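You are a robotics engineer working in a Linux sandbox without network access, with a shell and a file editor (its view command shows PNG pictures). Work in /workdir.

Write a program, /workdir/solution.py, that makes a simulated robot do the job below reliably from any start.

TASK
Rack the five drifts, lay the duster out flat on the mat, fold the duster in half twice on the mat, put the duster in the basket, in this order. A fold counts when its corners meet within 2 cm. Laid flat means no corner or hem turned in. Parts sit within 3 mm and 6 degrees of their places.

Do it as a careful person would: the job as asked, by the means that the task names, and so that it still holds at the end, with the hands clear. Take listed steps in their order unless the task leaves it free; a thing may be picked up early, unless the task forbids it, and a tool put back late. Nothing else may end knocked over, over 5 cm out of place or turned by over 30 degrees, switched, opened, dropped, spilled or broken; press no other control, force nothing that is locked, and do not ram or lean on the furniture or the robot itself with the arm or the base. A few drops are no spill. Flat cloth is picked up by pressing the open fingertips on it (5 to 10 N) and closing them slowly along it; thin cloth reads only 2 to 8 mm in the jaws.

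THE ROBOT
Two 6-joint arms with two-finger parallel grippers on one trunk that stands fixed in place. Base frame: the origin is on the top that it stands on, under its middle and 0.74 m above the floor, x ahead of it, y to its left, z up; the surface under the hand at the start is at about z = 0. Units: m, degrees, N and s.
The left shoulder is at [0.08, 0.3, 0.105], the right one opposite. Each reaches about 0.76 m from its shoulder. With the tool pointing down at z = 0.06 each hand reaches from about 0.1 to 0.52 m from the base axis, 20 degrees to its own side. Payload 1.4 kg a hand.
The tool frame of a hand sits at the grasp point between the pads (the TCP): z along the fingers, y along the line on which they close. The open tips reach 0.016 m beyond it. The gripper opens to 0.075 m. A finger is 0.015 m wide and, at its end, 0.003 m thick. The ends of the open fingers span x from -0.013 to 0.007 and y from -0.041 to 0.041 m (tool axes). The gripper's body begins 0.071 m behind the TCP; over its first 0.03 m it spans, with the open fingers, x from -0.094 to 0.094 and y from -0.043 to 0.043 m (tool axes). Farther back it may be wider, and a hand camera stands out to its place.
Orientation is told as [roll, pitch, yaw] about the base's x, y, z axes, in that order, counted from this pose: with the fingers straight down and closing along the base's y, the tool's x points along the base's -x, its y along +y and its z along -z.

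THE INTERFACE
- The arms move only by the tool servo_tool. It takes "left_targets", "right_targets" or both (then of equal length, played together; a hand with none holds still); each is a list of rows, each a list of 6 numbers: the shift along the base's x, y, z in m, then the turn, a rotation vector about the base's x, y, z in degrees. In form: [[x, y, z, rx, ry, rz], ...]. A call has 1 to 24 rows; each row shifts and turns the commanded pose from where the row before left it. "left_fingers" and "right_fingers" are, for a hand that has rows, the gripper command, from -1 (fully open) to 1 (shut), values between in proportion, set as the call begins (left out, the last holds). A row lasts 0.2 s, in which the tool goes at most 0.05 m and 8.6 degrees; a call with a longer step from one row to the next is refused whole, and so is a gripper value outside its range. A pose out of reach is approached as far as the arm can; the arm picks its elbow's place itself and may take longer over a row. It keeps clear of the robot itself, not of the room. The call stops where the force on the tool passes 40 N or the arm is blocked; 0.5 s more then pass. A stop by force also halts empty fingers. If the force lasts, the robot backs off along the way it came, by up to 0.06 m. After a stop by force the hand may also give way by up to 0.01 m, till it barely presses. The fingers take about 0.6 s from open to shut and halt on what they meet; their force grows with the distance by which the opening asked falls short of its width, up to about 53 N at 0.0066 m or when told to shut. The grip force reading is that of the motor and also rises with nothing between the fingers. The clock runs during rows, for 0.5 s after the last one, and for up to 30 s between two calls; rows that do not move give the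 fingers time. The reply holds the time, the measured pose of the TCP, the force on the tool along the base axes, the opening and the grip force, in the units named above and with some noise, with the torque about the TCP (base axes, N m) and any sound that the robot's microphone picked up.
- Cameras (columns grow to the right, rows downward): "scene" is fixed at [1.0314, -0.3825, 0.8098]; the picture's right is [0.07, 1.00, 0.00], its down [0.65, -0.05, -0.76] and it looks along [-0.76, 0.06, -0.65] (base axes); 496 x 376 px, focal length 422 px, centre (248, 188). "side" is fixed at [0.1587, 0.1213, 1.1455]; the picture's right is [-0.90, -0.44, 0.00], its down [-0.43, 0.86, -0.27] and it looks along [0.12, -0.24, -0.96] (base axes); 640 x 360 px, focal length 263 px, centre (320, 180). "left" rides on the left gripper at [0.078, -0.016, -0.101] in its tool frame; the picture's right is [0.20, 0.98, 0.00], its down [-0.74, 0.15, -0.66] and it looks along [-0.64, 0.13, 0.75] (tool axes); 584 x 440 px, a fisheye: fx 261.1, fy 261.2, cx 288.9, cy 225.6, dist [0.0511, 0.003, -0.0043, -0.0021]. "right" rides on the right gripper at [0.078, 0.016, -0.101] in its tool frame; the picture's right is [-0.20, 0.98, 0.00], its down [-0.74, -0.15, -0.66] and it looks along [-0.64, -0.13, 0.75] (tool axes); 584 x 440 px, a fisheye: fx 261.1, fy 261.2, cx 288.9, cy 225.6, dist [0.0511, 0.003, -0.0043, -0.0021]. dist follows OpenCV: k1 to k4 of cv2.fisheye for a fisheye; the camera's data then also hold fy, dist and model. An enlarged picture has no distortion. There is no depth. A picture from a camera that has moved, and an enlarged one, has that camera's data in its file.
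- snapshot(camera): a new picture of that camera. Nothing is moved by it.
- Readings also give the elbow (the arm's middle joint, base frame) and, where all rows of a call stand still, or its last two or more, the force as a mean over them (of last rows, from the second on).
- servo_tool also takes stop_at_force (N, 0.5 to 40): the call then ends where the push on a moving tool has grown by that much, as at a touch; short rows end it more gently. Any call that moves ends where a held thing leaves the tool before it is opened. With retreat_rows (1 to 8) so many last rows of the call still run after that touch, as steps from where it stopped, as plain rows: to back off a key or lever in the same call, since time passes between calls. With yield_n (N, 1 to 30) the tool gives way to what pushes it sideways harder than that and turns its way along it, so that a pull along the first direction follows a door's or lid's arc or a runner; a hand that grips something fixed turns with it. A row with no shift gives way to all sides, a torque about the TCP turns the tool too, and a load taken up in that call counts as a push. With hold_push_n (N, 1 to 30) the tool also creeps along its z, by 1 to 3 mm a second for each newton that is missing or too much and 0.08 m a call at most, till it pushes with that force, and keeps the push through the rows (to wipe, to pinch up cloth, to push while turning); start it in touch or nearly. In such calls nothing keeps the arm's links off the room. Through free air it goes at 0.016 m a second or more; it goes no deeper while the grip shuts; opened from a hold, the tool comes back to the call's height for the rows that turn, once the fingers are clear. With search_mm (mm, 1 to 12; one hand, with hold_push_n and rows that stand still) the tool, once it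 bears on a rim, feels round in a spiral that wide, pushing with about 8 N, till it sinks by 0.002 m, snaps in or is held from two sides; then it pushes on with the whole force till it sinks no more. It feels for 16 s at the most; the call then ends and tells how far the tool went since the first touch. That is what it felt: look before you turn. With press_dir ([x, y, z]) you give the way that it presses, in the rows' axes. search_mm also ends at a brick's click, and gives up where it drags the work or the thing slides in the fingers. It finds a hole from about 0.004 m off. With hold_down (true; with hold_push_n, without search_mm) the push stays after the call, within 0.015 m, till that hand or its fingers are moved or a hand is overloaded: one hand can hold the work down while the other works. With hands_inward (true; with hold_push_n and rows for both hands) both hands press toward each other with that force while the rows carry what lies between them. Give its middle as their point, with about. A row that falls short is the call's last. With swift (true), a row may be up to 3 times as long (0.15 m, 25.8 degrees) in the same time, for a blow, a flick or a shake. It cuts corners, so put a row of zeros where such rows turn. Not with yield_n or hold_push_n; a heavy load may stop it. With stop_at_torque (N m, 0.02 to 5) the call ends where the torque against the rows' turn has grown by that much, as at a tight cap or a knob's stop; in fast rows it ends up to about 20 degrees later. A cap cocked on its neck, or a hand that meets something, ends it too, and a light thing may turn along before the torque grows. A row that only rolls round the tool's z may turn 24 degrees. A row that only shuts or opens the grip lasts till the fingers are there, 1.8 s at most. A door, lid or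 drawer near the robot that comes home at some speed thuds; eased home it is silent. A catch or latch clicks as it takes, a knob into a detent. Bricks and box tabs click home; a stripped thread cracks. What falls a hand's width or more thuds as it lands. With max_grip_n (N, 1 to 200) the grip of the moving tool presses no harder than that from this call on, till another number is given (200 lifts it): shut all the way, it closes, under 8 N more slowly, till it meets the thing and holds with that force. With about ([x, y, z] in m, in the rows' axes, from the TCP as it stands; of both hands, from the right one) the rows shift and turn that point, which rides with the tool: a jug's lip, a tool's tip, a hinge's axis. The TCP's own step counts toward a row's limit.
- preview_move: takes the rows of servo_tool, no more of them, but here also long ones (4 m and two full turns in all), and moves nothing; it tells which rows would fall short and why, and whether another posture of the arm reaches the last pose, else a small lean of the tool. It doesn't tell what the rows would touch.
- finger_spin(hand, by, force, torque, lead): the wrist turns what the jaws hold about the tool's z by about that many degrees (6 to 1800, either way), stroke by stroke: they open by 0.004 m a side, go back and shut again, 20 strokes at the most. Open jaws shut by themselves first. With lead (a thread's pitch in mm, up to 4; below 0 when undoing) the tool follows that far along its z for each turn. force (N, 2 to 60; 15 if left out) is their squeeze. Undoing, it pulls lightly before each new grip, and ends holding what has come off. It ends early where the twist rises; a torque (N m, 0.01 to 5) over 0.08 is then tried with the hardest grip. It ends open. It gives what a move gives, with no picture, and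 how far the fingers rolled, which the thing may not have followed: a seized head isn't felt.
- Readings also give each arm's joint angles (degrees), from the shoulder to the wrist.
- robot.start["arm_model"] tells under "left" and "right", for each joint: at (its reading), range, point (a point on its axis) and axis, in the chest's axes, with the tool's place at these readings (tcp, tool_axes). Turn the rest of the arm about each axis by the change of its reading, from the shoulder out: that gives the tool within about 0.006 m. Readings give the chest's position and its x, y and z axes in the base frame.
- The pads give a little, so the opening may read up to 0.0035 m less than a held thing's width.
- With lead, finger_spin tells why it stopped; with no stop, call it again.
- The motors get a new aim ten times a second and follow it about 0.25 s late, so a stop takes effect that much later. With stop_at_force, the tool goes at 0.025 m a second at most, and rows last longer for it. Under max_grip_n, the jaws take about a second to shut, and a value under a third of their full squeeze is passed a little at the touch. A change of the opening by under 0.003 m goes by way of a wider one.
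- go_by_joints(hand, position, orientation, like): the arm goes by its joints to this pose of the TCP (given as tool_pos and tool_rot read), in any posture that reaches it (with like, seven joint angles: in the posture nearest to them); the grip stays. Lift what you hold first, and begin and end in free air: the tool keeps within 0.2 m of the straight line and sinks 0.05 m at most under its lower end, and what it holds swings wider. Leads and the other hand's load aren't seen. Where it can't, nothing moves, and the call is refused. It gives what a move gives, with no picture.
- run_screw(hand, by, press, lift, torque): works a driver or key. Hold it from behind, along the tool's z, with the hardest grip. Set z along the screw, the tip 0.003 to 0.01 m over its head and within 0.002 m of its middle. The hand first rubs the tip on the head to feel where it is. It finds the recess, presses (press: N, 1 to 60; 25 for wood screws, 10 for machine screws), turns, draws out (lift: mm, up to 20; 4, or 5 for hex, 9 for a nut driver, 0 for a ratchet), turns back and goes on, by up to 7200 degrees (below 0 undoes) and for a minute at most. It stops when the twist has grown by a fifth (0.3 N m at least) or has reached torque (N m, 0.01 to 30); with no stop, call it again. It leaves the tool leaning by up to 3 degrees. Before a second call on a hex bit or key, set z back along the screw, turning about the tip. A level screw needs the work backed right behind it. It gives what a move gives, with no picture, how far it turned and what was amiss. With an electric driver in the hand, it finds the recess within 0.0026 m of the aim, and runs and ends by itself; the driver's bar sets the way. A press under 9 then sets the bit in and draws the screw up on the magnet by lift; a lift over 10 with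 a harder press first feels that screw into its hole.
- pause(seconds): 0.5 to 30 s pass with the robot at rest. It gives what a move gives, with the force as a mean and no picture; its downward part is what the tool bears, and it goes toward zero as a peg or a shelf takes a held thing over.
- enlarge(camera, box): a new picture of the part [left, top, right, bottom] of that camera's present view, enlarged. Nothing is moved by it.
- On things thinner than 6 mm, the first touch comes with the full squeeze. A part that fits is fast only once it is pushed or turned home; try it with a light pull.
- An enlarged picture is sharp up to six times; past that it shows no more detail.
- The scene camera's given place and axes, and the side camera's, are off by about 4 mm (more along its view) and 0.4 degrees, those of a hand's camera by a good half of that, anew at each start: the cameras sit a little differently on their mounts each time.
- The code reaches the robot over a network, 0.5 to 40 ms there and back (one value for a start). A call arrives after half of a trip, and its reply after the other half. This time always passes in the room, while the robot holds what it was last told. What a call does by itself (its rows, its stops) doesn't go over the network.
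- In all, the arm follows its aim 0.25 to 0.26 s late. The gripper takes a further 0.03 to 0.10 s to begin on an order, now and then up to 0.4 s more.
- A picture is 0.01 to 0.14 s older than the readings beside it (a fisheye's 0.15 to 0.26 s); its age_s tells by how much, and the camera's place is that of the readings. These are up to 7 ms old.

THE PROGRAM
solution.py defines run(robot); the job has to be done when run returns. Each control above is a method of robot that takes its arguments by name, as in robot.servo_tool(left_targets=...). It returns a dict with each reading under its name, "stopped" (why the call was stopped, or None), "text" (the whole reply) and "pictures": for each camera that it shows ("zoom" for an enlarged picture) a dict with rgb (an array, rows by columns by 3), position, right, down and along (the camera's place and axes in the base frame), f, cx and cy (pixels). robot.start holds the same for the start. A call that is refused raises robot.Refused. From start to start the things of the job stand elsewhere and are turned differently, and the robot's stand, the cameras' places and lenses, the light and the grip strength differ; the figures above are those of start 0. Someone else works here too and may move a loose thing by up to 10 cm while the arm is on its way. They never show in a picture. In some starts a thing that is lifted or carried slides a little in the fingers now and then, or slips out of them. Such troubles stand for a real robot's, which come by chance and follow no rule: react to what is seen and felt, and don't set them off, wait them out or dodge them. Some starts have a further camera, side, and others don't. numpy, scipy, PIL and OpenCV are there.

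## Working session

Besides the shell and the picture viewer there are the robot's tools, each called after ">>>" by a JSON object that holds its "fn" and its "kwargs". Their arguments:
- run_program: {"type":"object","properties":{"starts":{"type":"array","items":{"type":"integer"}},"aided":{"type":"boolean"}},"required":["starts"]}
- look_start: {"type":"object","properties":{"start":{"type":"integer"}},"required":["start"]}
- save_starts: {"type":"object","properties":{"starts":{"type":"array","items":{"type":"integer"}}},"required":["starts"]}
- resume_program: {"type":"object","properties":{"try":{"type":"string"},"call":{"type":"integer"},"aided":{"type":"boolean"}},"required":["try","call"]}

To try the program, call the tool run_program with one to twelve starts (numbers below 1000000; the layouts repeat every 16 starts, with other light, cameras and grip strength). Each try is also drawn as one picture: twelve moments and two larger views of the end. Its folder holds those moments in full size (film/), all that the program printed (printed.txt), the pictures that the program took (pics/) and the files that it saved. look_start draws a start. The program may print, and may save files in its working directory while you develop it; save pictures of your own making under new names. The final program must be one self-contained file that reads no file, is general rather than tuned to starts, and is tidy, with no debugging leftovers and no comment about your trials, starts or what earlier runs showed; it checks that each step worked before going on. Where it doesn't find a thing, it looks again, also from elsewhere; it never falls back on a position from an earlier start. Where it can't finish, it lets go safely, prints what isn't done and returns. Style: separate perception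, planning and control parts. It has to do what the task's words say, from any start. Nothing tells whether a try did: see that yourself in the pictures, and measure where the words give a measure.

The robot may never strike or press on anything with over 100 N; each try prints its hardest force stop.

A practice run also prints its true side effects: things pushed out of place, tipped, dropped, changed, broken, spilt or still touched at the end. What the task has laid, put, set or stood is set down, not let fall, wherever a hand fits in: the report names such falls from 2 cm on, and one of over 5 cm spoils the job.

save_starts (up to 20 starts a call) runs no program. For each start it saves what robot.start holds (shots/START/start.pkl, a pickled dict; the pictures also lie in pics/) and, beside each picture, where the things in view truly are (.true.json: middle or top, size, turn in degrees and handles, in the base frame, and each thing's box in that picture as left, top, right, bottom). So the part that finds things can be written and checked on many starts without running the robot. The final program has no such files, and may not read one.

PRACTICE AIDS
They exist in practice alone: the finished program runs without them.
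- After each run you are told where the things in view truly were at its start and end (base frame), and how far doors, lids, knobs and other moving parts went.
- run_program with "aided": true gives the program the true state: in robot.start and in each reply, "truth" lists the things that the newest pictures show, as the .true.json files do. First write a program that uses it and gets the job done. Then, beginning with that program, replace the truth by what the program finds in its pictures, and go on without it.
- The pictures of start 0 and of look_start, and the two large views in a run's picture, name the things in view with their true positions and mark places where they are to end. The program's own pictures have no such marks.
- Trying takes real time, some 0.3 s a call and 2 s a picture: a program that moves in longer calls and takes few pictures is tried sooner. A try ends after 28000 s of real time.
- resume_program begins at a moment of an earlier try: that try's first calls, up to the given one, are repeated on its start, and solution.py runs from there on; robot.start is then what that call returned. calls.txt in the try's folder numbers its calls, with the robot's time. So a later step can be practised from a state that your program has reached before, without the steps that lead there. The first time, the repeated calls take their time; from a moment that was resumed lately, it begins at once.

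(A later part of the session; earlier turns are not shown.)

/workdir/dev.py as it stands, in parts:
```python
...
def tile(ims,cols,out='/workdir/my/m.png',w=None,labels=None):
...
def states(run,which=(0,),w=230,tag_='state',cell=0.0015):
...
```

```bash
cd /workdir; cat exp/devlib.py exp/c1.py exp/c2.py exp/e10.py
```

```text
# ---------------- development only ----------------
import pickle, time, traceback
np.set_printoptions(suppress=True,linewidth=200,precision=3)
_LOG=open('log.txt','w')
def log(*a): print(f'[{SPY.t:.0f}s #{SPY.n}]',*a,file=_LOG,flush=True)
class Spy:
    def __init__(s,robot):
        global SPY; SPY=s
        s.r=robot; s.Refused=robot.Refused; s.start=dict(robot.start); s.t=0; s.n=0; s.truth={}; s.last={}; s.t0=time.time()
        s.see(s.start)
        if 'left_tool_pos' not in s.start: s.start.update({k:v for k,v in s.pause(seconds=0.5).items() if k!='pictures'})
        s.start['pictures']=dict(s.start.get('pictures') or {}); s.start['pictures'].pop('zoom',None)
        if 'scene' not in s.start['pictures']:
            for c in ('scene','side'): s.start['pictures'].update(s.snapshot(camera=c)['pictures'])
    def see(s,r):
        s.t=r.get('time_s',s.t); s.last.update({k:v for k,v in r.items() if k!='pictures'})
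        for t in r.get('truth') or []: s.truth[t['name']]=t
    def __getattr__(s,name):
        def f(**k):
            r=getattr(s.r,name)(**k); s.n+=1; s.see(r)
            if r.get('stopped'): log('  STOPPED:',r['stopped'])
            for l in r['text'].split('\n'):
                if not l.startswith(('left_','right_','time_s','chest','taken','left joints','right joints','stops so','stopped in')) and 'times;' not in l: log('  txt:',l[:200])
            return r
        return f
def pack(v):
    d=dict(v.__dict__); d['rgb']=cv2.imencode('.png',v.rgb.astype(np.uint8))[1]; d['clear']=cv2.imencode('.png',v.clear)[1]; return d
def keep(tag,views,**extra):
    with open('views.pkl','ab') as f: pickle.dump((tag,SPY.n,[pack(v) for v in views],dict(SPY.truth),extra),f)
def cloth_truth(tag=''):
    t=SPY.truth.get('duster')
    if t: log(tag,'TRUE',t['own_corners'],t['lies_open'],t['top_z']); return np.array(t['own_corners'])
def show(rig,h,tag=''):
    log(tag,h,rig.pose(h).at(TIP),'w',rig.opening(h),'F',SPY.last.get(h+'_wrist_force'),'g',SPY.last.get(h+'_grasp_force'))
def run(robot):
    try: main(Spy(robot))
    except Exception as e:
        log(traceback.format_exc()); print('CRASH',repr(e)[:200],[(f.name,f.lineno) for f in traceback.extract_tb(e.__traceback__)][-4:])
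    print('real',round(time.time()-SPY.t0),'cpu',round(time.process_time()))
LOOK={RIGHT:[-47,-40,112,79,74,105],LEFT:[43,0,70,65,57,58]}
def is_duster(rgb): return (yellowness(rgb)>0.3)&(greenness(rgb)<0.02)
def mat_chart(mat,cell=0.002): return Chart(mat.frame.centre-[0.24,0.25],mat.frame.centre+[0.3,0.3],cell)
def outline(views,chart):
    yes=no=0
    for v in views:
        rgb,sh=v.look_up(at_height(chart.places(),0.005)); d=is_duster(rgb); yes=yes+(d&sh); no=no+(~d&sh)
    m=ndimage.binary_fill_holes((yes>0)&(no==0)); lab,n=ndimage.label(m)
    return lab==1+np.argmax(np.bincount(lab[m])[1:])
def park(rig,hands=HANDS):
    dy=rig.slabs[0].frame.centre[1]+0.3 if rig.slabs else 0.05
    g={h:tool_pose(h,LOOK[h]).moved(np.array([0,dy+0.02,0])*(h==LEFT)) for h in hands}
    g={h:p for h,p in g.items() if length(p.position-rig.pose(h).position)>0.03}
    if g: rig.travel(g,opening=JAW_SPAN)
def survey(rig):
    park(rig); mat=rig.slabs[0]
    return [rig.look_closer('scene',at_height(mat.frame.centre,0),0.24)]+[rig.look(h) for h in HANDS]
def setup(robot):
    rig=Rig(robot); park(rig)
    mat=find_mat(rig.look_closer('scene',np.array([0.22,-0.25,0]),0.33)); rig.slabs.append(mat); log('mat',mat.frame)
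    return rig
def pinch_pose(h,spot,line,lean_want=0,yaw_near=None):
    yaw,lean=box_points(arm_bearing(h,spot)+np.arange(-125,126,5.),np.arange(-30,41,5.),[0]).T[:2]
    low=Pose.placing(TIP,at_height(spot,0.005+0.006*np.abs(np.sin(np.radians(lean)))),attitude(yaw,lean))
    hard=hardship(h,low)+hardship(h,low.moved(0.04*UP))
    cost=30*hard+np.abs(wrap(yaw+90-line,180))+0.7*np.abs(lean-lean_want)+0.1*np.abs(wrap(yaw-(arm_bearing(h,spot) if yaw_near is None else yaw_near)))
    i=cost.argmin()
    return low.item(i) if hard[i]<2 else None
def hover(rig,poses,w,z=0.05):
    rig.travel({h:within_reach(h,p.moved(z*UP)) for h,p in poses.items()},opening=w)
    return {h:rig.look(h) for h in poses}
def pinch(rig,poses,w,push=7,pics=None,lift=0.04):
    rig.line({h:p.moved(0.015*UP) for h,p in poses.items()},opening=w,free=False)
    rig.line({h:p.moved(-0.004*UP) for h,p in poses.items()},CREEP,free=False)
    rig.hold(poses,5,hold_push_n=push,press_dir=[0,0,-1])
    for h in poses: show(rig,h,f'pressed (aim {poses[h].at(TIP)})')
    rig.hold(poses,7,opening=0,hold_push_n=push,press_dir=[0,0,-1],max_grip_n=200)
    for h in poses: show(rig,h,'shut')
    if any(SPY.last[h+'_grasp_force']<30 for h in poses):
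        rig.hold(poses,2,opening=0,max_grip_n=50)
        for h in poses: show(rig,h,'shut again')
    if lift: rig.line({h:rig.pose(h).moved(lift*UP) for h in poses},free=False)
    for h in poses: show(rig,h,'lifted')
    if pics is not None:
        for h in poses: pics.append(rig.look_closer('scene',poses[h].at(TIP)+0.02*UP,0.07))
    return {h:rig.opening(h)>0.0004 and SPY.last[h+'_grasp_force']>3 for h in poses}
def yaw_of(pose): return bearing(pose.axes[:,1])-90
def hold_at(h,xy,z,yaw,lean=0,to=0): return holding_pose(h,at_height(xy,z),leaning(lean,to)@attitude(yaw))
def swing_to(rig,goals,speed=0.15):
    return rig.move({h:swing(h,rig.pose(h),g,goals.get(OTHER[h],rig.pose(OTHER[h]))) for h,g in goals.items()},speed,free=False)
def span_now(rig): return length(rig.pose(LEFT).at(TIP)-rig.pose(RIGHT).at(TIP))
def release(rig,outs,style=1):
    """outs: hand -> outward unit"""
    rig.hold(outs,2,opening=0.04 if style==0 else 0.014)
    rig.move({h:straight(h,rig.pose(h),rig.pose(h).moved(at_height(o*0.015*style,0.006)),rig.pose(h).moved(at_height(o*0.02*style,0.05)),count=2) for h,o in outs.items()},0.06,free=False)
class X:
    def __init__(s,robot):
        s.rig=setup(robot); s.mat=s.rig.slabs[0]; s.chart=mat_chart(s.mat); s.P=s.chart.places(); s.my=s.mat.frame.centre[1]
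        s.rng=np.random.default_rng(int(abs(s.rig.fixed['scene'].position[0])*1e4))
        s.F=np.array([s.mat.frame.centre[0]+0.055,max(-0.285,s.my-0.065)])
    def state(s,name='',views=None):
        views=views or survey(s.rig); keep('state',views,mat=s.mat.frame.__dict__,name=name); s.C=cloth_truth(name); s.m=outline(views,s.chart); return s.C
    def inward(s,c,r=0.04):
        d=(length(s.P-c[:2])<r)&s.m
        return unit((s.P[d] if d.any() else s.P[s.m]).mean(0)-c[:2])
    def cover(s,c): return s.m[length(s.P-c[:2])<0.035].mean()
    def near(s,xy): return int(length(s.C[:,:2]-xy).argmin())
    def pic(s,name,p,r): keep('pic',[s.rig.look_closer('scene',np.array(p,float),r)],name=name); return cloth_truth(name)
    def grab(s,todo,tag,d=0.02,w=0.04,phi=90,yaw_near={},U=None,lift=0.04):
        rig=s.rig; poses={}; U=U or {h:s.inward(s.C[i]) for h,i in todo.items()}
        for h,i in todo.items():
            poses[h]=pinch_pose(h,s.C[i,:2]+d*U[h],bearing(U[h])+phi*MIRROR[h],yaw_near=yaw_near.get(h))
            if poses[h] is None: log('unreachable',h,s.C[i]); return None
        hover(rig,poses,w); pics=[]
        ok=pinch(rig,poses,w,pics=pics,lift=lift); C=np.array(SPY.truth['duster']['own_corners'])
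        for h,i in todo.items():
            log('PINCH',tag,h,d,w,round(float(wrap(bearing(poses[h].axes[:,1])-bearing(U[h]),180))),'lean',round(np.degrees(np.arccos(min(1,-poses[h].axes[2,2])))),rig.opening(h),SPY.last[h+'_grasp_force'],rig.pose(h).to_local(C[i]))
        keep('pinch',pics,name=tag)
        if all(ok.values()): return {h:wrap(yaw_of(poses[h])-bearing(U[h])) for h in todo}
        if any(ok.values()): rig.line({h:poses[h].moved(0.005*UP) for h in todo},free=False)
        rig.hold(todo,2,opening=w)
    def kite(s):
        rig=s.rig; laid=False; T=np.array([0.28,s.my+0.2]); E=np.array([0.35,s.my-0.2])
        for it in range(7):
            C=s.state()
            i=C[:,1].argmax() if laid else np.argmin([s.cover(c)+(pinch_pose(RIGHT,c[:2],0) is None) for c in C])
            rel=s.grab({RIGHT:i},'trail' if laid else 'first')
            if not rel: continue
            yaw=np.clip(wrap(100+rel[RIGHT]+35),-100,100)-35
            hang=hold_at(RIGHT,T,0.45,np.clip(yaw,-70,120))
            laid=swing_to(rig,{RIGHT:hold_at(RIGHT,(T+E)/2,0.3,(yaw+wrap(yaw_of(rig.pose(RIGHT))))/2)},FAST) and swing_to(rig,{RIGHT:hang},FAST) and rig.line({RIGHT:hold_at(RIGHT,E,0.012,yaw)},0.15,free=False)
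            C=s.state('kite',[rig.look_closer('scene',at_height(s.mat.frame.centre,0),0.24),rig.look(LEFT)]); j=(i+2)%4
            if laid and length(C[j,:2]-E)>0.355 and s.cover(C[j])<0.45:
                for k in range(2):
                    if s.grab({LEFT:j},'diag'): return True
                    park(rig,[LEFT]); s.state('kite',[rig.look_closer('scene',at_height(s.mat.frame.centre,0),0.24),rig.look(LEFT)])
            release(rig,{RIGHT:unit(E-T)},0)
    def triangle(s):
        rig=s.rig; a=heading(135.); n=heading(45.); turn_=135-bearing(rig.pose(LEFT).position-rig.pose(RIGHT).position)
        yaws={h:yaw_of(rig.pose(h))+turn_ for h in HANDS}
        at=lambda off,z,span:{h:hold_at(h,s.F+off*n-MIRROR[h]*a*span/2,z,yaws[h]) for h in HANDS}
        rig.line({h:within_reach(h,rig.pose(h).moved(0.2*UP)) for h in HANDS},0.15,free=False)
        rig.line(at(0.21,0.25,0.395),0.15,free=False); s.pic('diag',at_height(s.F+0.2*n,0.15),0.2)
        rig.line(at(0,0.012,0.39),free=False); release(rig,{LEFT:a,RIGHT:-a},s.style)
    def unfold(s):
        rig=s.rig; n=heading(45.)
        for k in range(3):
            C=s.state('triangle'); i=int((C[:,:2]@n).argmax()); j=(i+2)%4
            if length(C[i]-C[j])<0.06 and C[j,2]>C[i,2]: i=j
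            rel=s.grab({RIGHT:i},'apex',d=0.025,w=0.03,U={RIGHT:-n})
            if rel: break
        else: return
        mid=(C[(i+1)%4,:2]+C[(i+3)%4,:2])/2; yaw=yaw_of(rig.pose(RIGHT))
        keys=[hold_at(RIGHT,mid+o*n,z,yaw) for o,z in ((0.08,0.11),(-0.02,0.15),(-0.13,0.11),(-0.185,0.04),(-0.195,0.012))]
        rig.move({RIGHT:straight(RIGHT,rig.pose(RIGHT),*keys,count=3)},SLOW,free=False); s.pic('unfolded',at_height(s.F,0),0.18); release(rig,{RIGHT:-n},s.style); return True
    def fold1(s):
        rig=s.rig
        for k in range(2):
            C=s.state('flat'); c=C[:,:2].mean(0); nl,nr,fl,fr=[s.near(c+d) for d in ([-.15,.15],[-.15,-.15],[.15,.15],[.15,-.15])]
            mode=[(0.02,0.04,90),(0.018,0.04,45),(0.01,0.045,0)][s.rng.integers(3)]
            rel=s.grab({LEFT:nl,RIGHT:nr},'fold1',*mode,U={LEFT:unit(c-C[nl,:2]),RIGHT:unit(c-C[nr,:2])},yaw_near={RIGHT:0,LEFT:-50})
            if rel: break
        else: return
        fwd=unit(across(C[fr,:2]-C[fl,:2])); paths={}; outs={}
        for h,i in ((LEFT,fl),(RIGHT,fr)):
            p=rig.pose(h); a=p.at(TIP)[:2]; outs[h]=unit(C[i,:2]-c); b=C[i,:2]-0.018*outs[h]; yaw=yaw_of(p)
            paths[h]=straight(h,p,*[hold_at(h,a+t*(b-a),z,yaw) for t,z in ((0.25,0.09),(0.5,0.115),(0.8,0.08),(1,0.03),(1,0.014))],count=3)
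        rig.move(paths,SLOW,free=False); s.pic('fold1 held',at_height(s.F+[0.07,0],0),0.17); release(rig,outs,s.style); return True
    def fold2(s):
        rig=s.rig; C=s.state('half'); o=np.argsort(C[:,1]); a,b=C[o[:2],:2].mean(0),C[o[2:],:2].mean(0); u=unit(b-a); v=across(u)
        d,w,phi=[(0.015,0.075,90),(0.015,0.045,0),(0.02,0.075,0),(0.04,0.07,0)][s.rng.integers(4)]
        pose=pinch_pose(RIGHT,a+0.07*v+d*u,bearing(u)+phi,yaw_near=0); hover(rig,{RIGHT:pose},w); ok=pinch(rig,{RIGHT:pose},w,push=9,lift=0.05); log('PINCH fold2',d,w,phi,rig.opening(RIGHT))
        s.pic('fold2 lifted',pose.at(TIP)+[0,0.04,0.02],0.11); p=rig.pose(RIGHT); a=p.at(TIP)[:2]; b=b+0.07*v-0.02*u
        rig.move({RIGHT:straight(RIGHT,p,*[hold_at(RIGHT,a+t*(b-a),z,yaw_of(p),l,bearing(-u)) for t,z,l in ((0.25,0.09,0),(0.5,0.115,15),(0.8,0.08,30),(1,0.035,35),(1,0.02,35))],count=3)},SLOW,free=False)
        release(rig,{RIGHT:u},s.style); s.state('quarter')
def main(robot):
    x=X(robot); x.style=int(x.rng.random()<0.6); log('STYLE',x.style)
    if not x.kite(): return
    x.triangle()
    x.unfold() and x.fold1() and x.fold2()
```

>>> {"fn": "run_program", "kwargs": {"starts": [16,17,18,19,20,21,22,23], "aided": true}}

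```text
start 16: the program ran to its end; ended at 265 s after 143 calls; force stops 0; side effects: none; picture: runs/013_start16/film.png
truly, at the start (base frame, m): red bearing drift middle [0.374, -0.584, 0.025], turned 97.0 degrees; purple bearing drift middle [0.332, -0.723, 0.025], turned -88.0 degrees; blue bearing drift middle [0.398, -0.682, 0.025], turned 71.0 degrees; green bearing drift middle [0.266, -0.802, 0.025], turned 97.0 degrees; orange bearing drift middle [0.333, -0.641, 0.025], turned 67.0 degrees; duster middle [0.264, -0.317, 0.024], its own corners [[0.204, -0.342, 0.004], [0.159, -0.279, 0.004], [0.282, -0.331, 0.051], [0.293, -0.395, 0.004]], 20% lying open; mat top [0.22, -0.3, 0.003], turned 90.0 degrees; cloth basket top [0.241, 0.1, 0.004], turned 77.0 degrees; clipboard middle [-0.105, -0.72, 0.009], turned 176.0 degrees; basket middle [0.241, 0.1, 0.02], turned 77.0 degrees
truly, at the end (base frame, m): red bearing drift middle [0.374, -0.584, 0.025], turned 97.0 degrees; purple bearing drift middle [0.332, -0.723, 0.025], turned -88.0 degrees; blue bearing drift middle [0.398, -0.682, 0.025], turned 71.0 degrees; green bearing drift middle [0.266, -0.802, 0.025], turned 97.0 degrees; orange bearing drift middle [0.333, -0.641, 0.025], turned 67.0 degrees; duster middle [0.201, -0.318, 0.011], its own corners [[0.2, -0.226, 0.007], [0.166, -0.376, 0.011], [0.171, -0.364, 0.016], [0.21, -0.205, 0.005]], 39% lying open; mat top [0.22, -0.3, 0.003], turned 90.0 degrees; cloth basket top [0.241, 0.1, 0.004], turned 77.0 degrees; basket middle [0.241, 0.1, 0.02], turned 77.0 degrees
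CRASH AttributeError("'NoneType' object has no attribute 'moved'") [('run', 813), ('main', 956), ('fold2', 948), ('hover', 846)]
real 428 cpu 7

start 17: the program ran to its end; ended at 211 s after 124 calls; force stops 0; side effects: none; picture: runs/013_start17/film.png
truly, at the start (base frame, m): red bearing drift middle [0.152, -0.767, 0.025], turned -18.0 degrees; purple bearing drift middle [0.293, -0.684, 0.025], turned -36.0 degrees; blue bearing drift middle [0.386, -0.652, 0.025], turned -118.0 degrees; green bearing drift middle [0.416, -0.795, 0.025], turned 64.0 degrees; orange bearing drift middle [0.275, -0.807, 0.025], turned 154.0 degrees; duster middle [0.312, -0.309, 0.023], its own corners [[0.254, -0.363, 0.004], [0.213, -0.281, 0.007], [0.404, -0.32, 0.004], [0.34, -0.403, 0.004]], 23% lying open; mat top [0.22, -0.3, 0.003], turned 90.0 degrees; cloth basket top [0.254, 0.107, 0.004], turned 85.0 degrees; basket middle [0.254, 0.107, 0.02], turned 85.0 degrees
truly, at the end (base frame, m): red bearing drift middle [0.152, -0.767, 0.025], turned -18.0 degrees; purple bearing drift middle [0.293, -0.684, 0.025], turned -36.0 degrees; blue bearing drift middle [0.386, -0.652, 0.025], turned -118.0 degrees; green bearing drift middle [0.416, -0.795, 0.025], turned 64.0 degrees; orange bearing drift middle [0.275, -0.807, 0.025], turned 154.0 degrees; duster middle [0.324, -0.417, 0.019], its own corners [[0.34, -0.407, 0.023], [0.361, -0.527, 0.012], [0.352, -0.377, 0.004], [0.311, -0.252, 0.02]], 31% lying open; mat top [0.22, -0.3, 0.003], turned 90.0 degrees; cloth basket top [0.264, 0.064, 0.004], turned 77.0 degrees; basket middle [0.264, 0.064, 0.02], turned 77.0 degrees
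real 326 cpu 5

start 18: the program ran to its end; ended at 169 s after 91 calls; force stops 0; side effects: none; picture: runs/013_start18/film.png
truly, at the start (base frame, m): red bearing drift middle [0.355, -0.641, 0.025], turned 169.0 degrees; purple bearing drift middle [0.279, -0.804, 0.025], turned -100.0 degrees; blue bearing drift middle [0.417, -0.64, 0.025], turned -56.0 degrees; green bearing drift middle [0.401, -0.736, 0.025], turned -115.0 degrees; orange bearing drift middle [0.352, -0.593, 0.025], turned -52.0 degrees; duster middle [0.257, -0.333, 0.027], its own corners [[0.227, -0.379, 0.005], [0.162, -0.323, 0.005], [0.284, -0.336, 0.065], [0.33, -0.383, 0.004]], 20% lying open; mat top [0.22, -0.3, 0.003], turned 90.0 degrees; cloth basket top [0.294, 0.088, 0.004], turned 102.0 degrees; basket middle [0.294, 0.088, 0.02], turned 102.0 degrees; clipboard middle [-0.105, -0.72, 0.009], turned 176.0 degrees
truly, at the end (base frame, m): red bearing drift middle [0.355, -0.641, 0.025], turned 169.0 degrees; purple bearing drift middle [0.279, -0.804, 0.025], turned -100.0 degrees; blue bearing drift middle [0.417, -0.64, 0.025], turned -56.0 degrees; green bearing drift middle [0.401, -0.736, 0.025], turned -115.0 degrees; orange bearing drift middle [0.352, -0.593, 0.025], turned -52.0 degrees; duster middle [0.26, -0.321, 0.007], its own corners [[0.145, -0.468, 0.005], [0.405, -0.457, 0.004], [0.4, -0.146, 0.007], [0.097, -0.194, 0.004]], 87% lying open; mat top [0.22, -0.3, 0.003], turned 90.0 degrees; cloth basket top [0.294, 0.088, 0.004], turned 102.0 degrees; basket middle [0.294, 0.088, 0.02], turned 102.0 degrees; clipboard middle [-0.105, -0.72, 0.009], turned 176.0 degrees
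real 260 cpu 5

start 19: the program ran to its end; ended at 232 s after 136 calls; force stops 0; side effects: none; picture: runs/013_start19/film.png
truly, at the start (base frame, m): red bearing drift middle [0.142, -0.749, 0.025], turned 68.0 degrees; purple bearing drift middle [0.263, -0.545, 0.025], turned 133.0 degrees; blue bearing drift middle [0.328, -0.695, 0.025], turned 106.0 degrees; green bearing drift middle [0.339, -0.584, 0.025], turned 28.0 degrees; orange bearing drift middle [0.39, -0.81, 0.025], turned 121.0 degrees; duster middle [0.247, -0.269, 0.029], its own corners [[0.202, -0.308, 0.004], [0.167, -0.231, 0.004], [0.257, -0.293, 0.075], [0.284, -0.364, 0.004]], 19% lying open; mat top [0.22, -0.3, 0.003], turned 90.0 degrees; cloth basket top [0.209, 0.075, 0.004], turned 82.0 degrees; basket middle [0.209, 0.075, 0.02], turned 82.0 degrees
truly, at the end (base frame, m): red bearing drift middle [0.142, -0.749, 0.025], turned 68.0 degrees; purple bearing drift middle [0.263, -0.545, 0.025], turned 133.0 degrees; blue bearing drift middle [0.328, -0.695, 0.025], turned 106.0 degrees; green bearing drift middle [0.339, -0.584, 0.025], turned 28.0 degrees; orange bearing drift middle [0.39, -0.81, 0.025], turned 121.0 degrees; duster middle [0.256, -0.101, 0.03], its own corners [[0.295, -0.098, 0.004], [0.282, -0.02, 0.009], [0.31, -0.07, 0.017], [0.247, -0.099, 0.007]], 15% lying open; mat top [0.22, -0.3, 0.003], turned 90.0 degrees; cloth basket top [0.216, 0.065, 0.004], turned 82.0 degrees; basket middle [0.216, 0.065, 0.02], turned 82.0 degrees
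real 382 cpu 6

start 20: the program ran to its end; ended at 152 s after 83 calls; force stops 0; side effects: duster is still touched; picture: runs/013_start20/film.png
truly, at the start (base frame, m): red bearing drift middle [0.337, -0.773, 0.025], turned 100.0 degrees; purple bearing drift middle [0.346, -0.63, 0.025], turned 178.0 degrees; blue bearing drift middle [0.218, -0.753, 0.025], turned -60.0 degrees; green bearing drift middle [0.292, -0.538, 0.025], turned 98.0 degrees; orange bearing drift middle [0.405, -0.636, 0.025], turned 157.0 degrees; duster middle [0.253, -0.253, 0.022], its own corners [[0.199, -0.311, 0.004], [0.143, -0.248, 0.004], [0.315, -0.22, 0.004], [0.318, -0.32, 0.008]], 25% lying open; mat top [0.22, -0.3, 0.003], turned 90.0 degrees; cloth basket top [0.266, 0.083, 0.004], turned 102.0 degrees; clipboard middle [-0.105, -0.72, 0.009], turned 176.0 degrees; basket middle [0.266, 0.083, 0.02], turned 102.0 degrees
truly, at the end (base frame, m): red bearing drift middle [0.337, -0.773, 0.025], turned 100.0 degrees; purple bearing drift middle [0.346, -0.63, 0.025], turned 178.0 degrees; blue bearing drift middle [0.218, -0.753, 0.025], turned -60.0 degrees; green bearing drift middle [0.292, -0.538, 0.025], turned 98.0 degrees; orange bearing drift middle [0.405, -0.636, 0.025], turned 157.0 degrees; duster middle [0.19, -0.299, 0.014], its own corners [[0.147, -0.348, 0.019], [0.344, -0.333, 0.004], [0.292, -0.165, 0.005], [0.083, -0.18, 0.024]], 47% lying open; mat top [0.22, -0.3, 0.003], turned 90.0 degrees; cloth basket top [0.266, 0.083, 0.004], turned 102.0 degrees; basket middle [0.266, 0.083, 0.02], turned 102.0 degrees
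real 267 cpu 4

start 21: the program ran to its end; ended at 302 s after 168 calls; force stops 0; side effects: none; picture: runs/013_start21/film.png
truly, at the start (base frame, m): red bearing drift middle [0.303, -0.796, 0.025], turned 114.0 degrees; purple bearing drift middle [0.31, -0.596, 0.025], turned 24.0 degrees; blue bearing drift middle [0.359, -0.728, 0.025], turned 174.0 degrees; green bearing drift middle [0.236, -0.771, 0.025], turned -70.0 degrees; orange bearing drift middle [0.414, -0.582, 0.025], turned -89.0 degrees; duster middle [0.223, -0.235, 0.024], its own corners [[0.18, -0.305, 0.004], [0.126, -0.223, 0.006], [0.292, -0.244, 0.032], [0.317, -0.277, 0.02]], 20% lying open; mat top [0.22, -0.3, 0.003], turned 90.0 degrees; cloth basket top [0.271, 0.073, 0.004], turned 88.0 degrees; basket middle [0.271, 0.073, 0.02], turned 88.0 degrees
truly, at the end (base frame, m): red bearing drift middle [0.303, -0.796, 0.025], turned 114.0 degrees; purple bearing drift middle [0.31, -0.596, 0.025], turned 24.0 degrees; blue bearing drift middle [0.359, -0.728, 0.025], turned 174.0 degrees; green bearing drift middle [0.236, -0.771, 0.025], turned -70.0 degrees; orange bearing drift middle [0.414, -0.582, 0.025], turned -89.0 degrees; duster middle [0.314, -0.312, 0.014], its own corners [[0.306, -0.353, 0.013], [0.354, -0.378, 0.005], [0.37, -0.212, 0.005], [0.317, -0.229, 0.013]], 27% lying open; mat top [0.22, -0.3, 0.003], turned 90.0 degrees; cloth basket top [0.271, 0.073, 0.004], turned 88.0 degrees; basket middle [0.271, 0.073, 0.02], turned 88.0 degrees
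real 510 cpu 7

start 22: the program ran to its end; ended at 294 s after 167 calls; force stops 1, the hardest at 40 N; side effects: none; picture: runs/013_start22/film.png
truly, at the start (base frame, m): red bearing drift middle [0.347, -0.655, 0.025], turned -113.0 degrees; purple bearing drift middle [0.392, -0.455, 0.025], turned -76.0 degrees; blue bearing drift middle [0.327, -0.498, 0.025], turned 173.0 degrees; green bearing drift middle [0.408, -0.546, 0.025], turned 87.0 degrees; orange bearing drift middle [0.295, -0.696, 0.025], turned -63.0 degrees; duster middle [0.183, -0.155, 0.027], its own corners [[0.144, -0.205, 0.004], [0.087, -0.149, 0.005], [0.217, -0.168, 0.067], [0.267, -0.205, 0.004]], 19% lying open; mat top [0.22, -0.2, 0.003], turned 90.0 degrees; cloth basket top [0.261, 0.221, 0.004], turned 83.0 degrees; basket middle [0.261, 0.221, 0.02], turned 83.0 degrees; clipboard middle [-0.105, -0.62, 0.009], turned 176.0 degrees
truly, at the end (base frame, m): red bearing drift middle [0.347, -0.655, 0.025], turned -113.0 degrees; purple bearing drift middle [0.393, -0.455, 0.025], turned -77.0 degrees; blue bearing drift middle [0.327, -0.498, 0.025], turned 173.0 degrees; green bearing drift middle [0.408, -0.546, 0.025], turned 87.0 degrees; orange bearing drift middle [0.295, -0.696, 0.025], turned -63.0 degrees; duster middle [0.278, -0.201, 0.016], its own corners [[0.354, -0.136, 0.004], [0.337, -0.264, 0.012], [0.354, -0.262, 0.015], [0.293, -0.163, 0.008]], 23% lying open; mat top [0.22, -0.2, 0.003], turned 90.0 degrees; cloth basket top [0.261, 0.221, 0.004], turned 83.0 degrees; basket middle [0.261, 0.221, 0.02], turned 83.0 degrees
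real 444 cpu 8

start 23: the program ran to its end; ended at 312 s after 189 calls; force stops 0; side effects: duster is still touched; picture: runs/013_start23/film.png
truly, at the start (base frame, m): red bearing drift middle [0.347, -0.56, 0.025], turned 130.0 degrees; purple bearing drift middle [0.372, -0.752, 0.025], turned -35.0 degrees; blue bearing drift middle [0.418, -0.669, 0.025], turned 62.0 degrees; green bearing drift middle [0.333, -0.615, 0.025], turned 160.0 degrees; orange bearing drift middle [0.417, -0.615, 0.025], turned -80.0 degrees; duster middle [0.264, -0.302, 0.027], its own corners [[0.213, -0.345, 0.004], [0.167, -0.27, 0.004], [0.298, -0.322, 0.059], [0.32, -0.386, 0.004]], 19% lying open; mat top [0.22, -0.3, 0.003], turned 90.0 degrees; cloth basket top [0.292, 0.094, 0.004], turned 69.0 degrees; basket middle [0.292, 0.094, 0.02], turned 69.0 degrees; clipboard middle [-0.105, -0.72, 0.009], turned 176.0 degrees
truly, at the end (base frame, m): red bearing drift middle [0.347, -0.56, 0.025], turned 130.0 degrees; purple bearing drift middle [0.372, -0.752, 0.025], turned -35.0 degrees; blue bearing drift middle [0.418, -0.669, 0.025], turned 62.0 degrees; green bearing drift middle [0.333, -0.615, 0.025], turned 160.0 degrees; orange bearing drift middle [0.417, -0.615, 0.025], turned -80.0 degrees; duster middle [0.256, -0.296, 0.008], its own corners [[0.173, -0.431, 0.024], [0.389, -0.429, 0.004], [0.403, -0.129, 0.005], [0.099, -0.172, 0.005]], 78% lying open; mat top [0.22, -0.3, 0.003], turned 90.0 degrees; cloth basket top [0.292, 0.094, 0.004], turned 69.0 degrees; basket middle [0.292, 0.094, 0.02], turned 69.0 degrees; clipboard middle [-0.105, -0.72, 0.009], turned 176.0 degrees
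real 485 cpu 8
```

```bash
cd /workdir; cat dev.py; for s in 16 17 18 19; do echo == $s; grep -E "PINCH|STYLE|TRUE|STOP|txt|shut again|unreach" runs/013_start$s/log.txt | cut -c1-170 | grep -v "^\S* \S*  TRUE" | sed 's/\[\[.*\]\]//' ; done
```

```text
"""offline helpers"""
import glob,pickle,sys,json,time
for _f in sorted(glob.glob('/workdir/src/*.py')): exec(compile(open(_f).read(),_f,'exec'))
np.set_printoptions(suppress=True,linewidth=200,precision=4)
def shots(run):
    out=[]
    with open(f'/workdir/runs/{run}/shots.pkl','rb') as f:
        while True:
            try: tag,cam,pic,st=pickle.load(f)
            except EOFError: break
            pic['rgb']=cv2.imdecode(pic['rgb'],1); out.append((tag,cam,pic,st))
    return out
def pose_of(st,h): return Pose(np.array(st[h+'_tool_pos']),Rotation.from_euler('xyz',st[h+'_tool_rot'],degrees=True).as_matrix()@FINGERS_DOWN)
def view_of(pic,st):
    v=View(pic)
    for h in HANDS: v.hide(arm_parts(h,pose_of(st,h),st[h+'_grip_width']))
    return v
def tile(ims,cols,out='/workdir/my/m.png',w=None,labels=None):
    ims=[np.ascontiguousarray(np.clip(i,0,255).astype(np.uint8)) for i in ims]
    ims=[np.dstack([i]*3) if i.ndim==2 else i for i in ims]
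    if w: ims=[cv2.resize(i,(w,i.shape[0]*w//i.shape[1]),interpolation=cv2.INTER_AREA) for i in ims]
    if labels:
        for i,l in zip(ims,labels): cv2.putText(i,str(l),(2,11),0,0.4,(0,0,0),2); cv2.putText(i,str(l),(2,11),0,0.4,(255,255,255),1)
    H=max(i.shape[0] for i in ims);W=max(i.shape[1] for i in ims)
    ims=[np.pad(i,((0,H-i.shape[0]),(0,W-i.shape[1]),(0,0))) for i in ims]
    while len(ims)%cols: ims.append(ims[0]*0)
    cv2.imwrite(out,np.vstack([np.hstack(ims[i:i+cols]) for i in range(0,len(ims),cols)])[:,:,::-1])
def true(st,name): return next(t for t in st['truth'] if t['name'].startswith(name))
def kept(run):
    out=[]
    with open(f'/workdir/runs/{run}/views.pkl','rb') as f:
        while True:
            try: tag,n,vs,truth,extra=pickle.load(f)
            except EOFError: break
            out.append((tag,n,vs,truth,extra))
    return out
def unpack(d):
    v=View.__new__(View); v.__dict__.update(d); v.rgb=cv2.imdecode(d['rgb'],1).astype(np.float32); v.clear=cv2.imdecode(d['clear'],0); return v
def top(v,chart,z=0.004):
    rgb,sh=v.look_up(at_height(chart.places(),z)); return rgb*(0.45+0.55*sh[...,None])
def states(run,which=(0,),w=230,tag_='state',cell=0.0015):
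    ims=[];lab=[]
    for tag,n,vs,truth,ex in kept(run):
        if tag!=tag_: continue
        c=ex['mat']['centre']; ch=Chart(c-[0.17,0.27],c+[0.28,0.3],cell)
        for k in which:
            im=np.ascontiguousarray(top(unpack(vs[k]),ch))
            for i,p in enumerate(truth.get('duster',{}).get('own_corners',[])): cv2.putText(im,str(i),tuple((ch.pixel(p)+[-6,6]).astype(int).tolist()),0,0.6,(0,160,255),2)
            ims.append(im); lab.append(f'{run[9:]} #{n} {truth.get("duster",{}).get("lies_open","")}')
    return ims,lab
== 16
[5s #2] STYLE 0
[27s #14] shut again right [ 0.313 -0.386  0.004] w 0.003 F [0.7, 0.0, 8.1] g 15.0
[28s #16] PINCH first right 0.02 0.04 89 lean 0 0.003 13.9 [ 0.011 -0.01   0.025]
[38s #21] kite TRUE  0.26 0.065
[65s #37] PINCH trail right 0.02 0.04 88 lean 0 0.0041 52.9 [-0.028 -0.004  0.002]
[77s #42] kite TRUE  0.24 0.054
[100s #57] PINCH trail right 0.02 0.04 89 lean 0 0.0019 52.7 [-0.019 -0.016  0.011]
[112s #62] kite TRUE  0.31 0.051
[139s #76] shut again right [ 0.283 -0.166  0.005] w 0.003 F [0.0, 0.8, 8.5] g 11.3
[141s #78] PINCH trail right 0.02 0.04 88 lean 0 0.0026 9.5 [-0.023 -0.019  0.03 ]
[153s #83] kite TRUE  0.41 0.033
[169s #90] shut again left [ 0.332 -0.151  0.011] w 0.0026 F [3.3, -1.9, 8.2] g 11.8
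[170s #92] PINCH diag left 0.02 0.04 90 lean 20 0.0026 11.9 [-0.009  0.001  0.005]
[176s #95] diag TRUE  0.2 0.269
[188s #102] triangle TRUE  0.32 0.038
[208s #110] shut again right [ 0.344 -0.253  0.003] w 0.0026 F [-0.3, 0.0, 7.9] g 9.4
[209s #112] PINCH apex right 0.025 0.03 89 lean 0 0.0022 9.1 [-0.03   0.001  0.013]
[215s #115] unfolded TRUE  0.37 0.036
[227s #122] flat TRUE  0.39 0.036
[251s #132] shut again left [ 0.196 -0.213  0.011] w 0.0026 F [0.4, -3.1, 8.5] g 17.4
[251s #132] shut again right [ 0.16  -0.37   0.004] w 0.0015 F [1.5, 0.5, 8.7] g 53.2
[252s #135] PINCH fold1 left 0.018 0.04 -46 lean 20 0.0026 17.6 [ 0.    -0.005  0.01 ]
[252s #135] PINCH fold1 right 0.018 0.04 43 lean 5 0.0011 52.5 [-0.001  0.002  0.024]
[256s #137] fold1 held TRUE  0.39 0.042
[264s #143] half TRUE  0.39 0.035
    pose=pinch_pose(RIGHT,a+0.07*v+d*u,bearing(u)+phi,yaw_near=0); hover(rig,{RIGHT:pose},w); ok=pinch(rig,{RIGHT:pose},w,push=9,lift=0.05); log('PINCH fold2',d,w,phi,rig
== 17
[5s #2] STYLE 1
[21s #14] PINCH first right 0.02 0.04 86 lean 5 0.0023 53.2 [ 0.013 -0.008  0.017]
[31s #19] kite TRUE  0.39 0.054
[58s #33] shut again right [ 0.247 -0.212  0.005] w 0.0016 F [-1.0, -2.0, 8.6] g 4.2
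[59s #34]   STOPPED: stopped in row 4 (right hand): the held thing left the tool; the commanded pose is now the measured one
[59s #35] PINCH trail right 0.02 0.04 89 lean 0 0.0007 0.1 [ 0.021 -0.003  0.04 ]
[80s #47] shut again right [ 0.243 -0.209  0.006] w 0.0031 F [0.4, -1.4, 8.7] g 7.9
[82s #49] PINCH trail right 0.02 0.04 -88 lean 0 0.0018 53.4 [0.033 0.025 0.047]
[93s #54] kite TRUE  0.41 0.038
[115s #69] PINCH trail right 0.02 0.04 -88 lean 0 0.0 41.1 [ 0.02  -0.003  0.058]
[141s #82] shut again right [ 0.303 -0.181  0.004] w 0.0029 F [-0.8, 1.1, 8.8] g 7.1
[143s #84] PINCH trail right 0.02 0.04 -89 lean 0 0.0029 6.5 [-0.016 -0.003  0.008]
[150s #88] kite TRUE  0.17 0.474
[171s #102] PINCH first right 0.02 0.04 -90 lean 0 0.0059 52.6 [-0.03   0.001  0.015]
[182s #107] kite TRUE  0.29 0.058
[209s #121] shut again right [ 0.306 -0.273  0.003] w 0.002 F [-0.2, 1.4, 8.9] g 3.3
[210s #122]   STOPPED: stopped in row 4 (right hand): the held thing left the tool; the commanded pose is now the measured one
[210s #123] PINCH trail right 0.02 0.04 88 lean 0 0.0 41.0 [-0.021  0.004  0.024]
== 18
[5s #2] STYLE 1
[20s #14] PINCH first right 0.02 0.04 45 lean 0 0.0017 54.1 [ 0.001  0.007 -0.002]
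[30s #19] kite TRUE  0.47 0.038
[47s #27] PINCH diag left 0.02 0.04 -89 lean 10 0.0006 54.0 [0.015 0.003 0.008]
[53s #30] diag TRUE  0.26 0.26
[69s #38] triangle TRUE  0.47 0.034
[88s #46] shut again right [ 0.402 -0.147  0.005] w 0.0025 F [-0.4, 0.7, 8.8] g 9.8
[89s #48] PINCH apex right 0.025 0.03 89 lean 0 0.0025 9.7 [-0.035 -0.001  0.005]
[96s #51] unfolded TRUE  0.88 0.033
[111s #58] flat TRUE  0.93 0.037
[133s #68] shut again left [ 0.123 -0.182  0.007] w 0.0 F [2.8, -3.1, 8.6] g 41.5
[133s #68] shut again right [ 0.151 -0.401  0.007] w 0.0025 F [-0.7, 1.0, 9.7] g 10.6
[134s #71] PINCH fold1 left 0.018 0.04 -35 lean 10 0.0 41.9 [0.009 0.    0.047]
[134s #71] PINCH fold1 right 0.018 0.04 48 lean 0 0.0025 10.1 [-0.008 -0.029  0.028]
[143s #77] flat TRUE  0.88 0.025
[165s #86] shut again left [ 0.12  -0.198  0.009] w 0.0 F [1.6, -3.0, 7.7] g 41.8
[165s #86] shut again right [ 0.151 -0.435  0.004] w 0.0028 F [0.5, 1.7, 8.4] g 25.6
[166s #89] PINCH fold1 left 0.01 0.045 -1 lean 15 0.0 42.1 [-0.006 -0.019  0.054]
[166s #89] PINCH fold1 right 0.01 0.045 16 lean 0 0.0028 25.1 [-0.004  0.009  0.01 ]
[168s #90]   txt: left hand out of reach, approached as far as the arm can: row 2 (row 2: the arm would meet the robot's body; short by 0.01 m and 1.0 degrees)
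== 19
[5s #2] STYLE 0
[20s #14] PINCH first right 0.02 0.04 89 lean 0 0.0019 58.6 [-0.004 -0.009  0.035]
[30s #19] kite TRUE  0.26 0.069
[53s #34] PINCH trail right 0.02 0.04 -89 lean 0 0.0017 57.7 [-0.027 -0.008 -0.006]
[65s #39] kite TRUE  0.27 0.051
[85s #53] PINCH trail right 0.02 0.04 -90 lean 0 0.0038 58.0 [-0.001  0.009  0.045]
[96s #58] kite TRUE  0.24 0.061
[122s #74] PINCH trail right 0.02 0.04 -88 lean 0 0.0023 57.8 [-0.023 -0.006  0.007]
[133s #79] kite TRUE  0.31 0.065
[159s #93] shut again right [ 0.252 -0.245  0.01 ] w 0.0019 F [0.6, 1.7, 8.9] g 58.2
[161s #95] PINCH trail right 0.02 0.04 90 lean 0 0.0019 57.4 [-0.018  0.001  0.055]
[173s #100] kite TRUE  0.31 0.05
[199s #114] shut again right [ 0.332 -0.289  0.009] w 0.0025 F [-2.0, 2.0, 7.4] g 58.2
[201s #116] PINCH trail right 0.02 0.04 89 lean 0 0.0025 57.6 [-0.018 -0.01   0.022]
[208s #120] kite TRUE  0.1 0.494
[231s #135] PINCH first right 0.02 0.04 -88 lean 0 0.0 43.4 [-0.03  -0.013  0.075]
```

```bash
cd /workdir; for s in 20 21 22 23; do echo == $s; grep -E "PINCH|STYLE|TRUE|STOP|txt|unreach" runs/013_start$s/log.txt | cut -c1-150 | grep -v "^\S* \S*  TRUE" | sed 's/\[\[.*\]\]//' ; done; python3 - <<E
from dev import *
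ims=[];lab=[]
for s in (16,17,18,19):
    a,b=states(f'013_start{s}'); a=a[:12]; b=b[:12]
    while len(a)%6: a.append(a[0]*0); b.append('')
    ims+=a; lab+=b
tile(ims,6,w=250,labels=lab)
E
```

```text
== 20
[5s #2] STYLE 0
[29s #16] PINCH first right 0.02 0.04 89 lean 0 0.0025 59.1 [ 0.023 -0.005  0.014]
[39s #21] kite TRUE  0.28 0.05
[69s #37] PINCH trail right 0.02 0.04 88 lean 0 0.0021 59.2 [0.014 0.004 0.017]
[79s #42] kite TRUE  0.34 0.052
[98s #51] PINCH diag left 0.02 0.04 -88 lean 30 0.0023 58.8 [ 0.038 -0.018  0.018]
[104s #54] diag TRUE  0.17 0.272
[120s #62] triangle TRUE  0.45 0.044
[136s #71] PINCH apex right 0.025 0.03 -88 lean 0 0.0021 58.6 [-0.03   0.011  0.021]
[142s #72]   txt: right hand out of reach, approached as far as the arm can: row 23 (row 23: the arm would meet the robot's body; short by 0.02 m and 
[142s #73] unfolded TRUE  0.47 0.065
[144s #75]   txt: right hand out of reach, approached as far as the arm can: row 5 (row 5: the arm would meet the robot's body; short by 0.007 m and 5
[146s #76]   txt: right hand out of reach, approached as far as the arm can: row 1 (row 1: the arm would meet the robot's body; short by 0.009 m and 4
[146s #79] flat TRUE  0.47 0.048
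[146s #79] unreachable right [ 0.147 -0.348  0.019]
[152s #83] flat TRUE  0.47 0.048
[152s #83] unreachable right [ 0.147 -0.348  0.019]
== 21
[5s #2] STYLE 1
[20s #14] PINCH first right 0.02 0.04 90 lean 0 0.0023 58.7 [-0.028 -0.002 -0.001]
[30s #19] kite TRUE  0.29 0.071
[55s #33]   STOPPED: stopped in row 4 (right hand): the held thing left the tool; the commanded pose is now the measured one
[55s #34] PINCH trail right 0.02 0.04 88 lean 0 0.0 45.6 [ 0.025 -0.013  0.05 ]
[78s #47] PINCH trail right 0.02 0.04 -88 lean 0 0.002 59.2 [0.027 0.005 0.018]
[88s #52] kite TRUE  0.33 0.05
[115s #68] PINCH trail right 0.02 0.04 89 lean 0 0.0039 59.0 [-0.027 -0.001  0.002]
[127s #73] kite TRUE  0.27 0.054
[152s #88] PINCH trail right 0.02 0.04 -88 lean 0 0.0023 59.2 [ 0.022 -0.005  0.019]
[162s #93] kite TRUE  0.38 0.042
[180s #102] PINCH diag left 0.02 0.04 -88 lean 20 0.002 58.9 [ 0.017 -0.008  0.013]
[186s #105] diag TRUE  0.21 0.266
[206s #113] triangle TRUE  0.43 0.033
[227s #123] PINCH apex right 0.025 0.03 -88 lean 0 0.0016 59.0 [-0.031 -0.006  0.038]
[233s #126] unfolded TRUE  0.6 0.037
[244s #133] flat TRUE  0.6 0.036
[263s #144] PINCH fold1 left 0.01 0.045 0 lean 40 0.002 58.9 [-0.009 -0.001  0.012]
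[263s #144] PINCH fold1 right 0.01 0.045 -1 lean 20 0.002 58.5 [-0.016 -0.005  0.006]
[267s #146] fold1 held TRUE  0.23 0.041
[275s #152] half TRUE  0.24 0.044
[290s #159] PINCH fold2 0.015 0.045 0 0.002
[290s #160] fold2 lifted TRUE  0.24 0.066
[302s #168] quarter TRUE  0.27 0.048
== 22
[5s #2] STYLE 1
[26s #15] PINCH first right 0.02 0.04 -87 lean 0 0.0027 8.3 [ 0.017 -0.001  0.021]
[36s #20] kite TRUE  0.3 0.064
[63s #36] PINCH trail right 0.02 0.04 90 lean 0 0.0092 45.7 [-0.027  0.002  0.04 ]
[74s #41] kite TRUE  0.3 0.044
[103s #56]   STOPPED: stopped in row 4 (right hand): the held thing left the tool; the commanded pose is now the measured one
[103s #57] PINCH trail right 0.02 0.04 89 lean 0 0.0003 0.0 [-0.023  0.002  0.043]
[129s #72] PINCH trail right 0.02 0.04 -89 lean 0 0.0019 54.8 [-0.017  0.005  0.021]
[142s #77] kite TRUE  0.33 0.048
[159s #86] PINCH diag left 0.02 0.04 -89 lean 0 0.0019 7.3 [ 0.003 -0.009 -0.007]
[164s #89] diag TRUE  0.2 0.288
[171s #92]   STOPPED: stopped in row 3 (left hand): the force on the tool passed its limit at 40 N (the readings are from after the stop); the command
[175s #96] triangle TRUE  0.43 0.056
[196s #106] PINCH apex right 0.025 0.03 90 lean 0 0.0026 13.3 [-0.027  0.002  0.007]
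[202s #109] unfolded TRUE  0.67 0.037
[214s #116] flat TRUE  0.69 0.037
[234s #128] PINCH fold1 left 0.018 0.04 -38 lean 15 0.0022 55.2 [0.005 0.004 0.028]
[234s #128] PINCH fold1 right 0.018 0.04 46 lean 0 0.0 39.8 [ 0.002 -0.009  0.049]
[238s #131]   txt: left hand out of reach, approached as far as the arm can: row 1 (row 1: the arm would meet the robot's body; short by 0.004 m and 0
[238s #134] flat TRUE  0.77 0.033
[243s #135]   txt: left hand out of reach, approached as far as the arm can: row 22 (row 22: joint 4 at its end (1 is at the shoulder); short by 0.007
[246s #138]   txt: left hand out of reach, approached as far as the arm can: row 8 (row 8: the arm would meet the robot's body; short by 0.011 m and 2
[246s #139]   txt: left hand out of reach, approached as far as the arm can: row 2 (row 2: the arm would meet the robot's body; short by 0.005 m and 1
[253s #144] PINCH fold1 left 0.01 0.045 2 lean 15 0.002 54.8 [ 0.001 -0.008  0.011]
[253s #144] PINCH fold1 right 0.01 0.045 -2 lean 0 0.0015 55.0 [ 0.005 -0.002  0.011]
[258s #146] fold1 held TRUE  0.36 0.043
[266s #152] half TRUE  0.37 0.044
[281s #159] PINCH fold2 0.04 0.07 0 0.0022
[281s #160] fold2 lifted TRUE  0.33 0.08
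[294s #167] quarter TRUE  0.23 0.044
== 23
[5s #2] STYLE 1
[20s #14] PINCH first right 0.02 0.04 -89 lean 10 0.0021 51.6 [0.007 0.018 0.018]
[31s #19] kite TRUE  0.4 0.05
[44s #27] PINCH diag left 0.02 0.04 -89 lean 10 0.0 39.2 [ 0.025 -0.009  0.035]
[49s #31] kite TRUE  0.42 0.048
[62s #39] PINCH diag left 0.02 0.04 -89 lean 10 0.0 39.8 [ 0.034 -0.008  0.038]
[67s #43] kite TRUE  0.42 0.047
[94s #59] PINCH trail right 0.02 0.04 -88 lean 0 0.0016 52.1 [-0.017 -0.009  0.006]
[107s #64] kite TRUE  0.34 0.046
[119s #72] PINCH diag left 0.02 0.04 -90 lean 25 0.0 40.3 [ 0.028 -0.004  0.025]
[124s #76] kite TRUE  0.34 0.046
[136s #84] PINCH diag left 0.02 0.04 -89 lean 25 0.0 39.8 [0.03  0.005 0.022]
[141s #88] kite TRUE  0.34 0.047
[164s #103] PINCH trail right 0.02 0.04 88 lean 0 0.0013 52.0 [-0.019 -0.009  0.002]
[176s #108] kite TRUE  0.5 0.05
[189s #116] PINCH diag left 0.02 0.04 -90 lean 5 0.0 39.9 [0.011 0.004 0.028]
[195s #120] kite TRUE  0.5 0.053
[207s #128] PINCH diag left 0.02 0.04 88 lean 5 0.001 51.7 [ 0.014 -0.001  0.011]
[213s #131] diag TRUE  0.27 0.264
[225s #138] triangle TRUE  0.39 0.055
[246s #148] PINCH apex right 0.025 0.03 90 lean 0 0.0021 6.9 [-0.031  0.006  0.016]
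[252s #151] unfolded TRUE  0.84 0.032
[263s #158] flat TRUE  0.86 0.042
[278s #168] PINCH fold1 left 0.01 0.045 2 lean 15 0.0 35.7 [-0.001 -0.009  0.051]
[278s #168] PINCH fold1 right 0.01 0.045 38 lean 0 0.0021 52.3 [-0.002 -0.026  0.019]
[279s #169]   txt: right hand out of reach, approached as far as the arm can: row 2 (row 2: the arm would meet the robot's body; short by 0.005 m and 
[287s #175] flat TRUE  0.81 0.04
[309s #187] PINCH fold1 left 0.018 0.04 -44 lean 0 0.0 36.0 [ 0.014 -0.008  0.049]
[309s #187] PINCH fold1 right 0.018 0.04 47 lean 0 0.0029 7.4 [-0.007 -0.012 -0.001]
```

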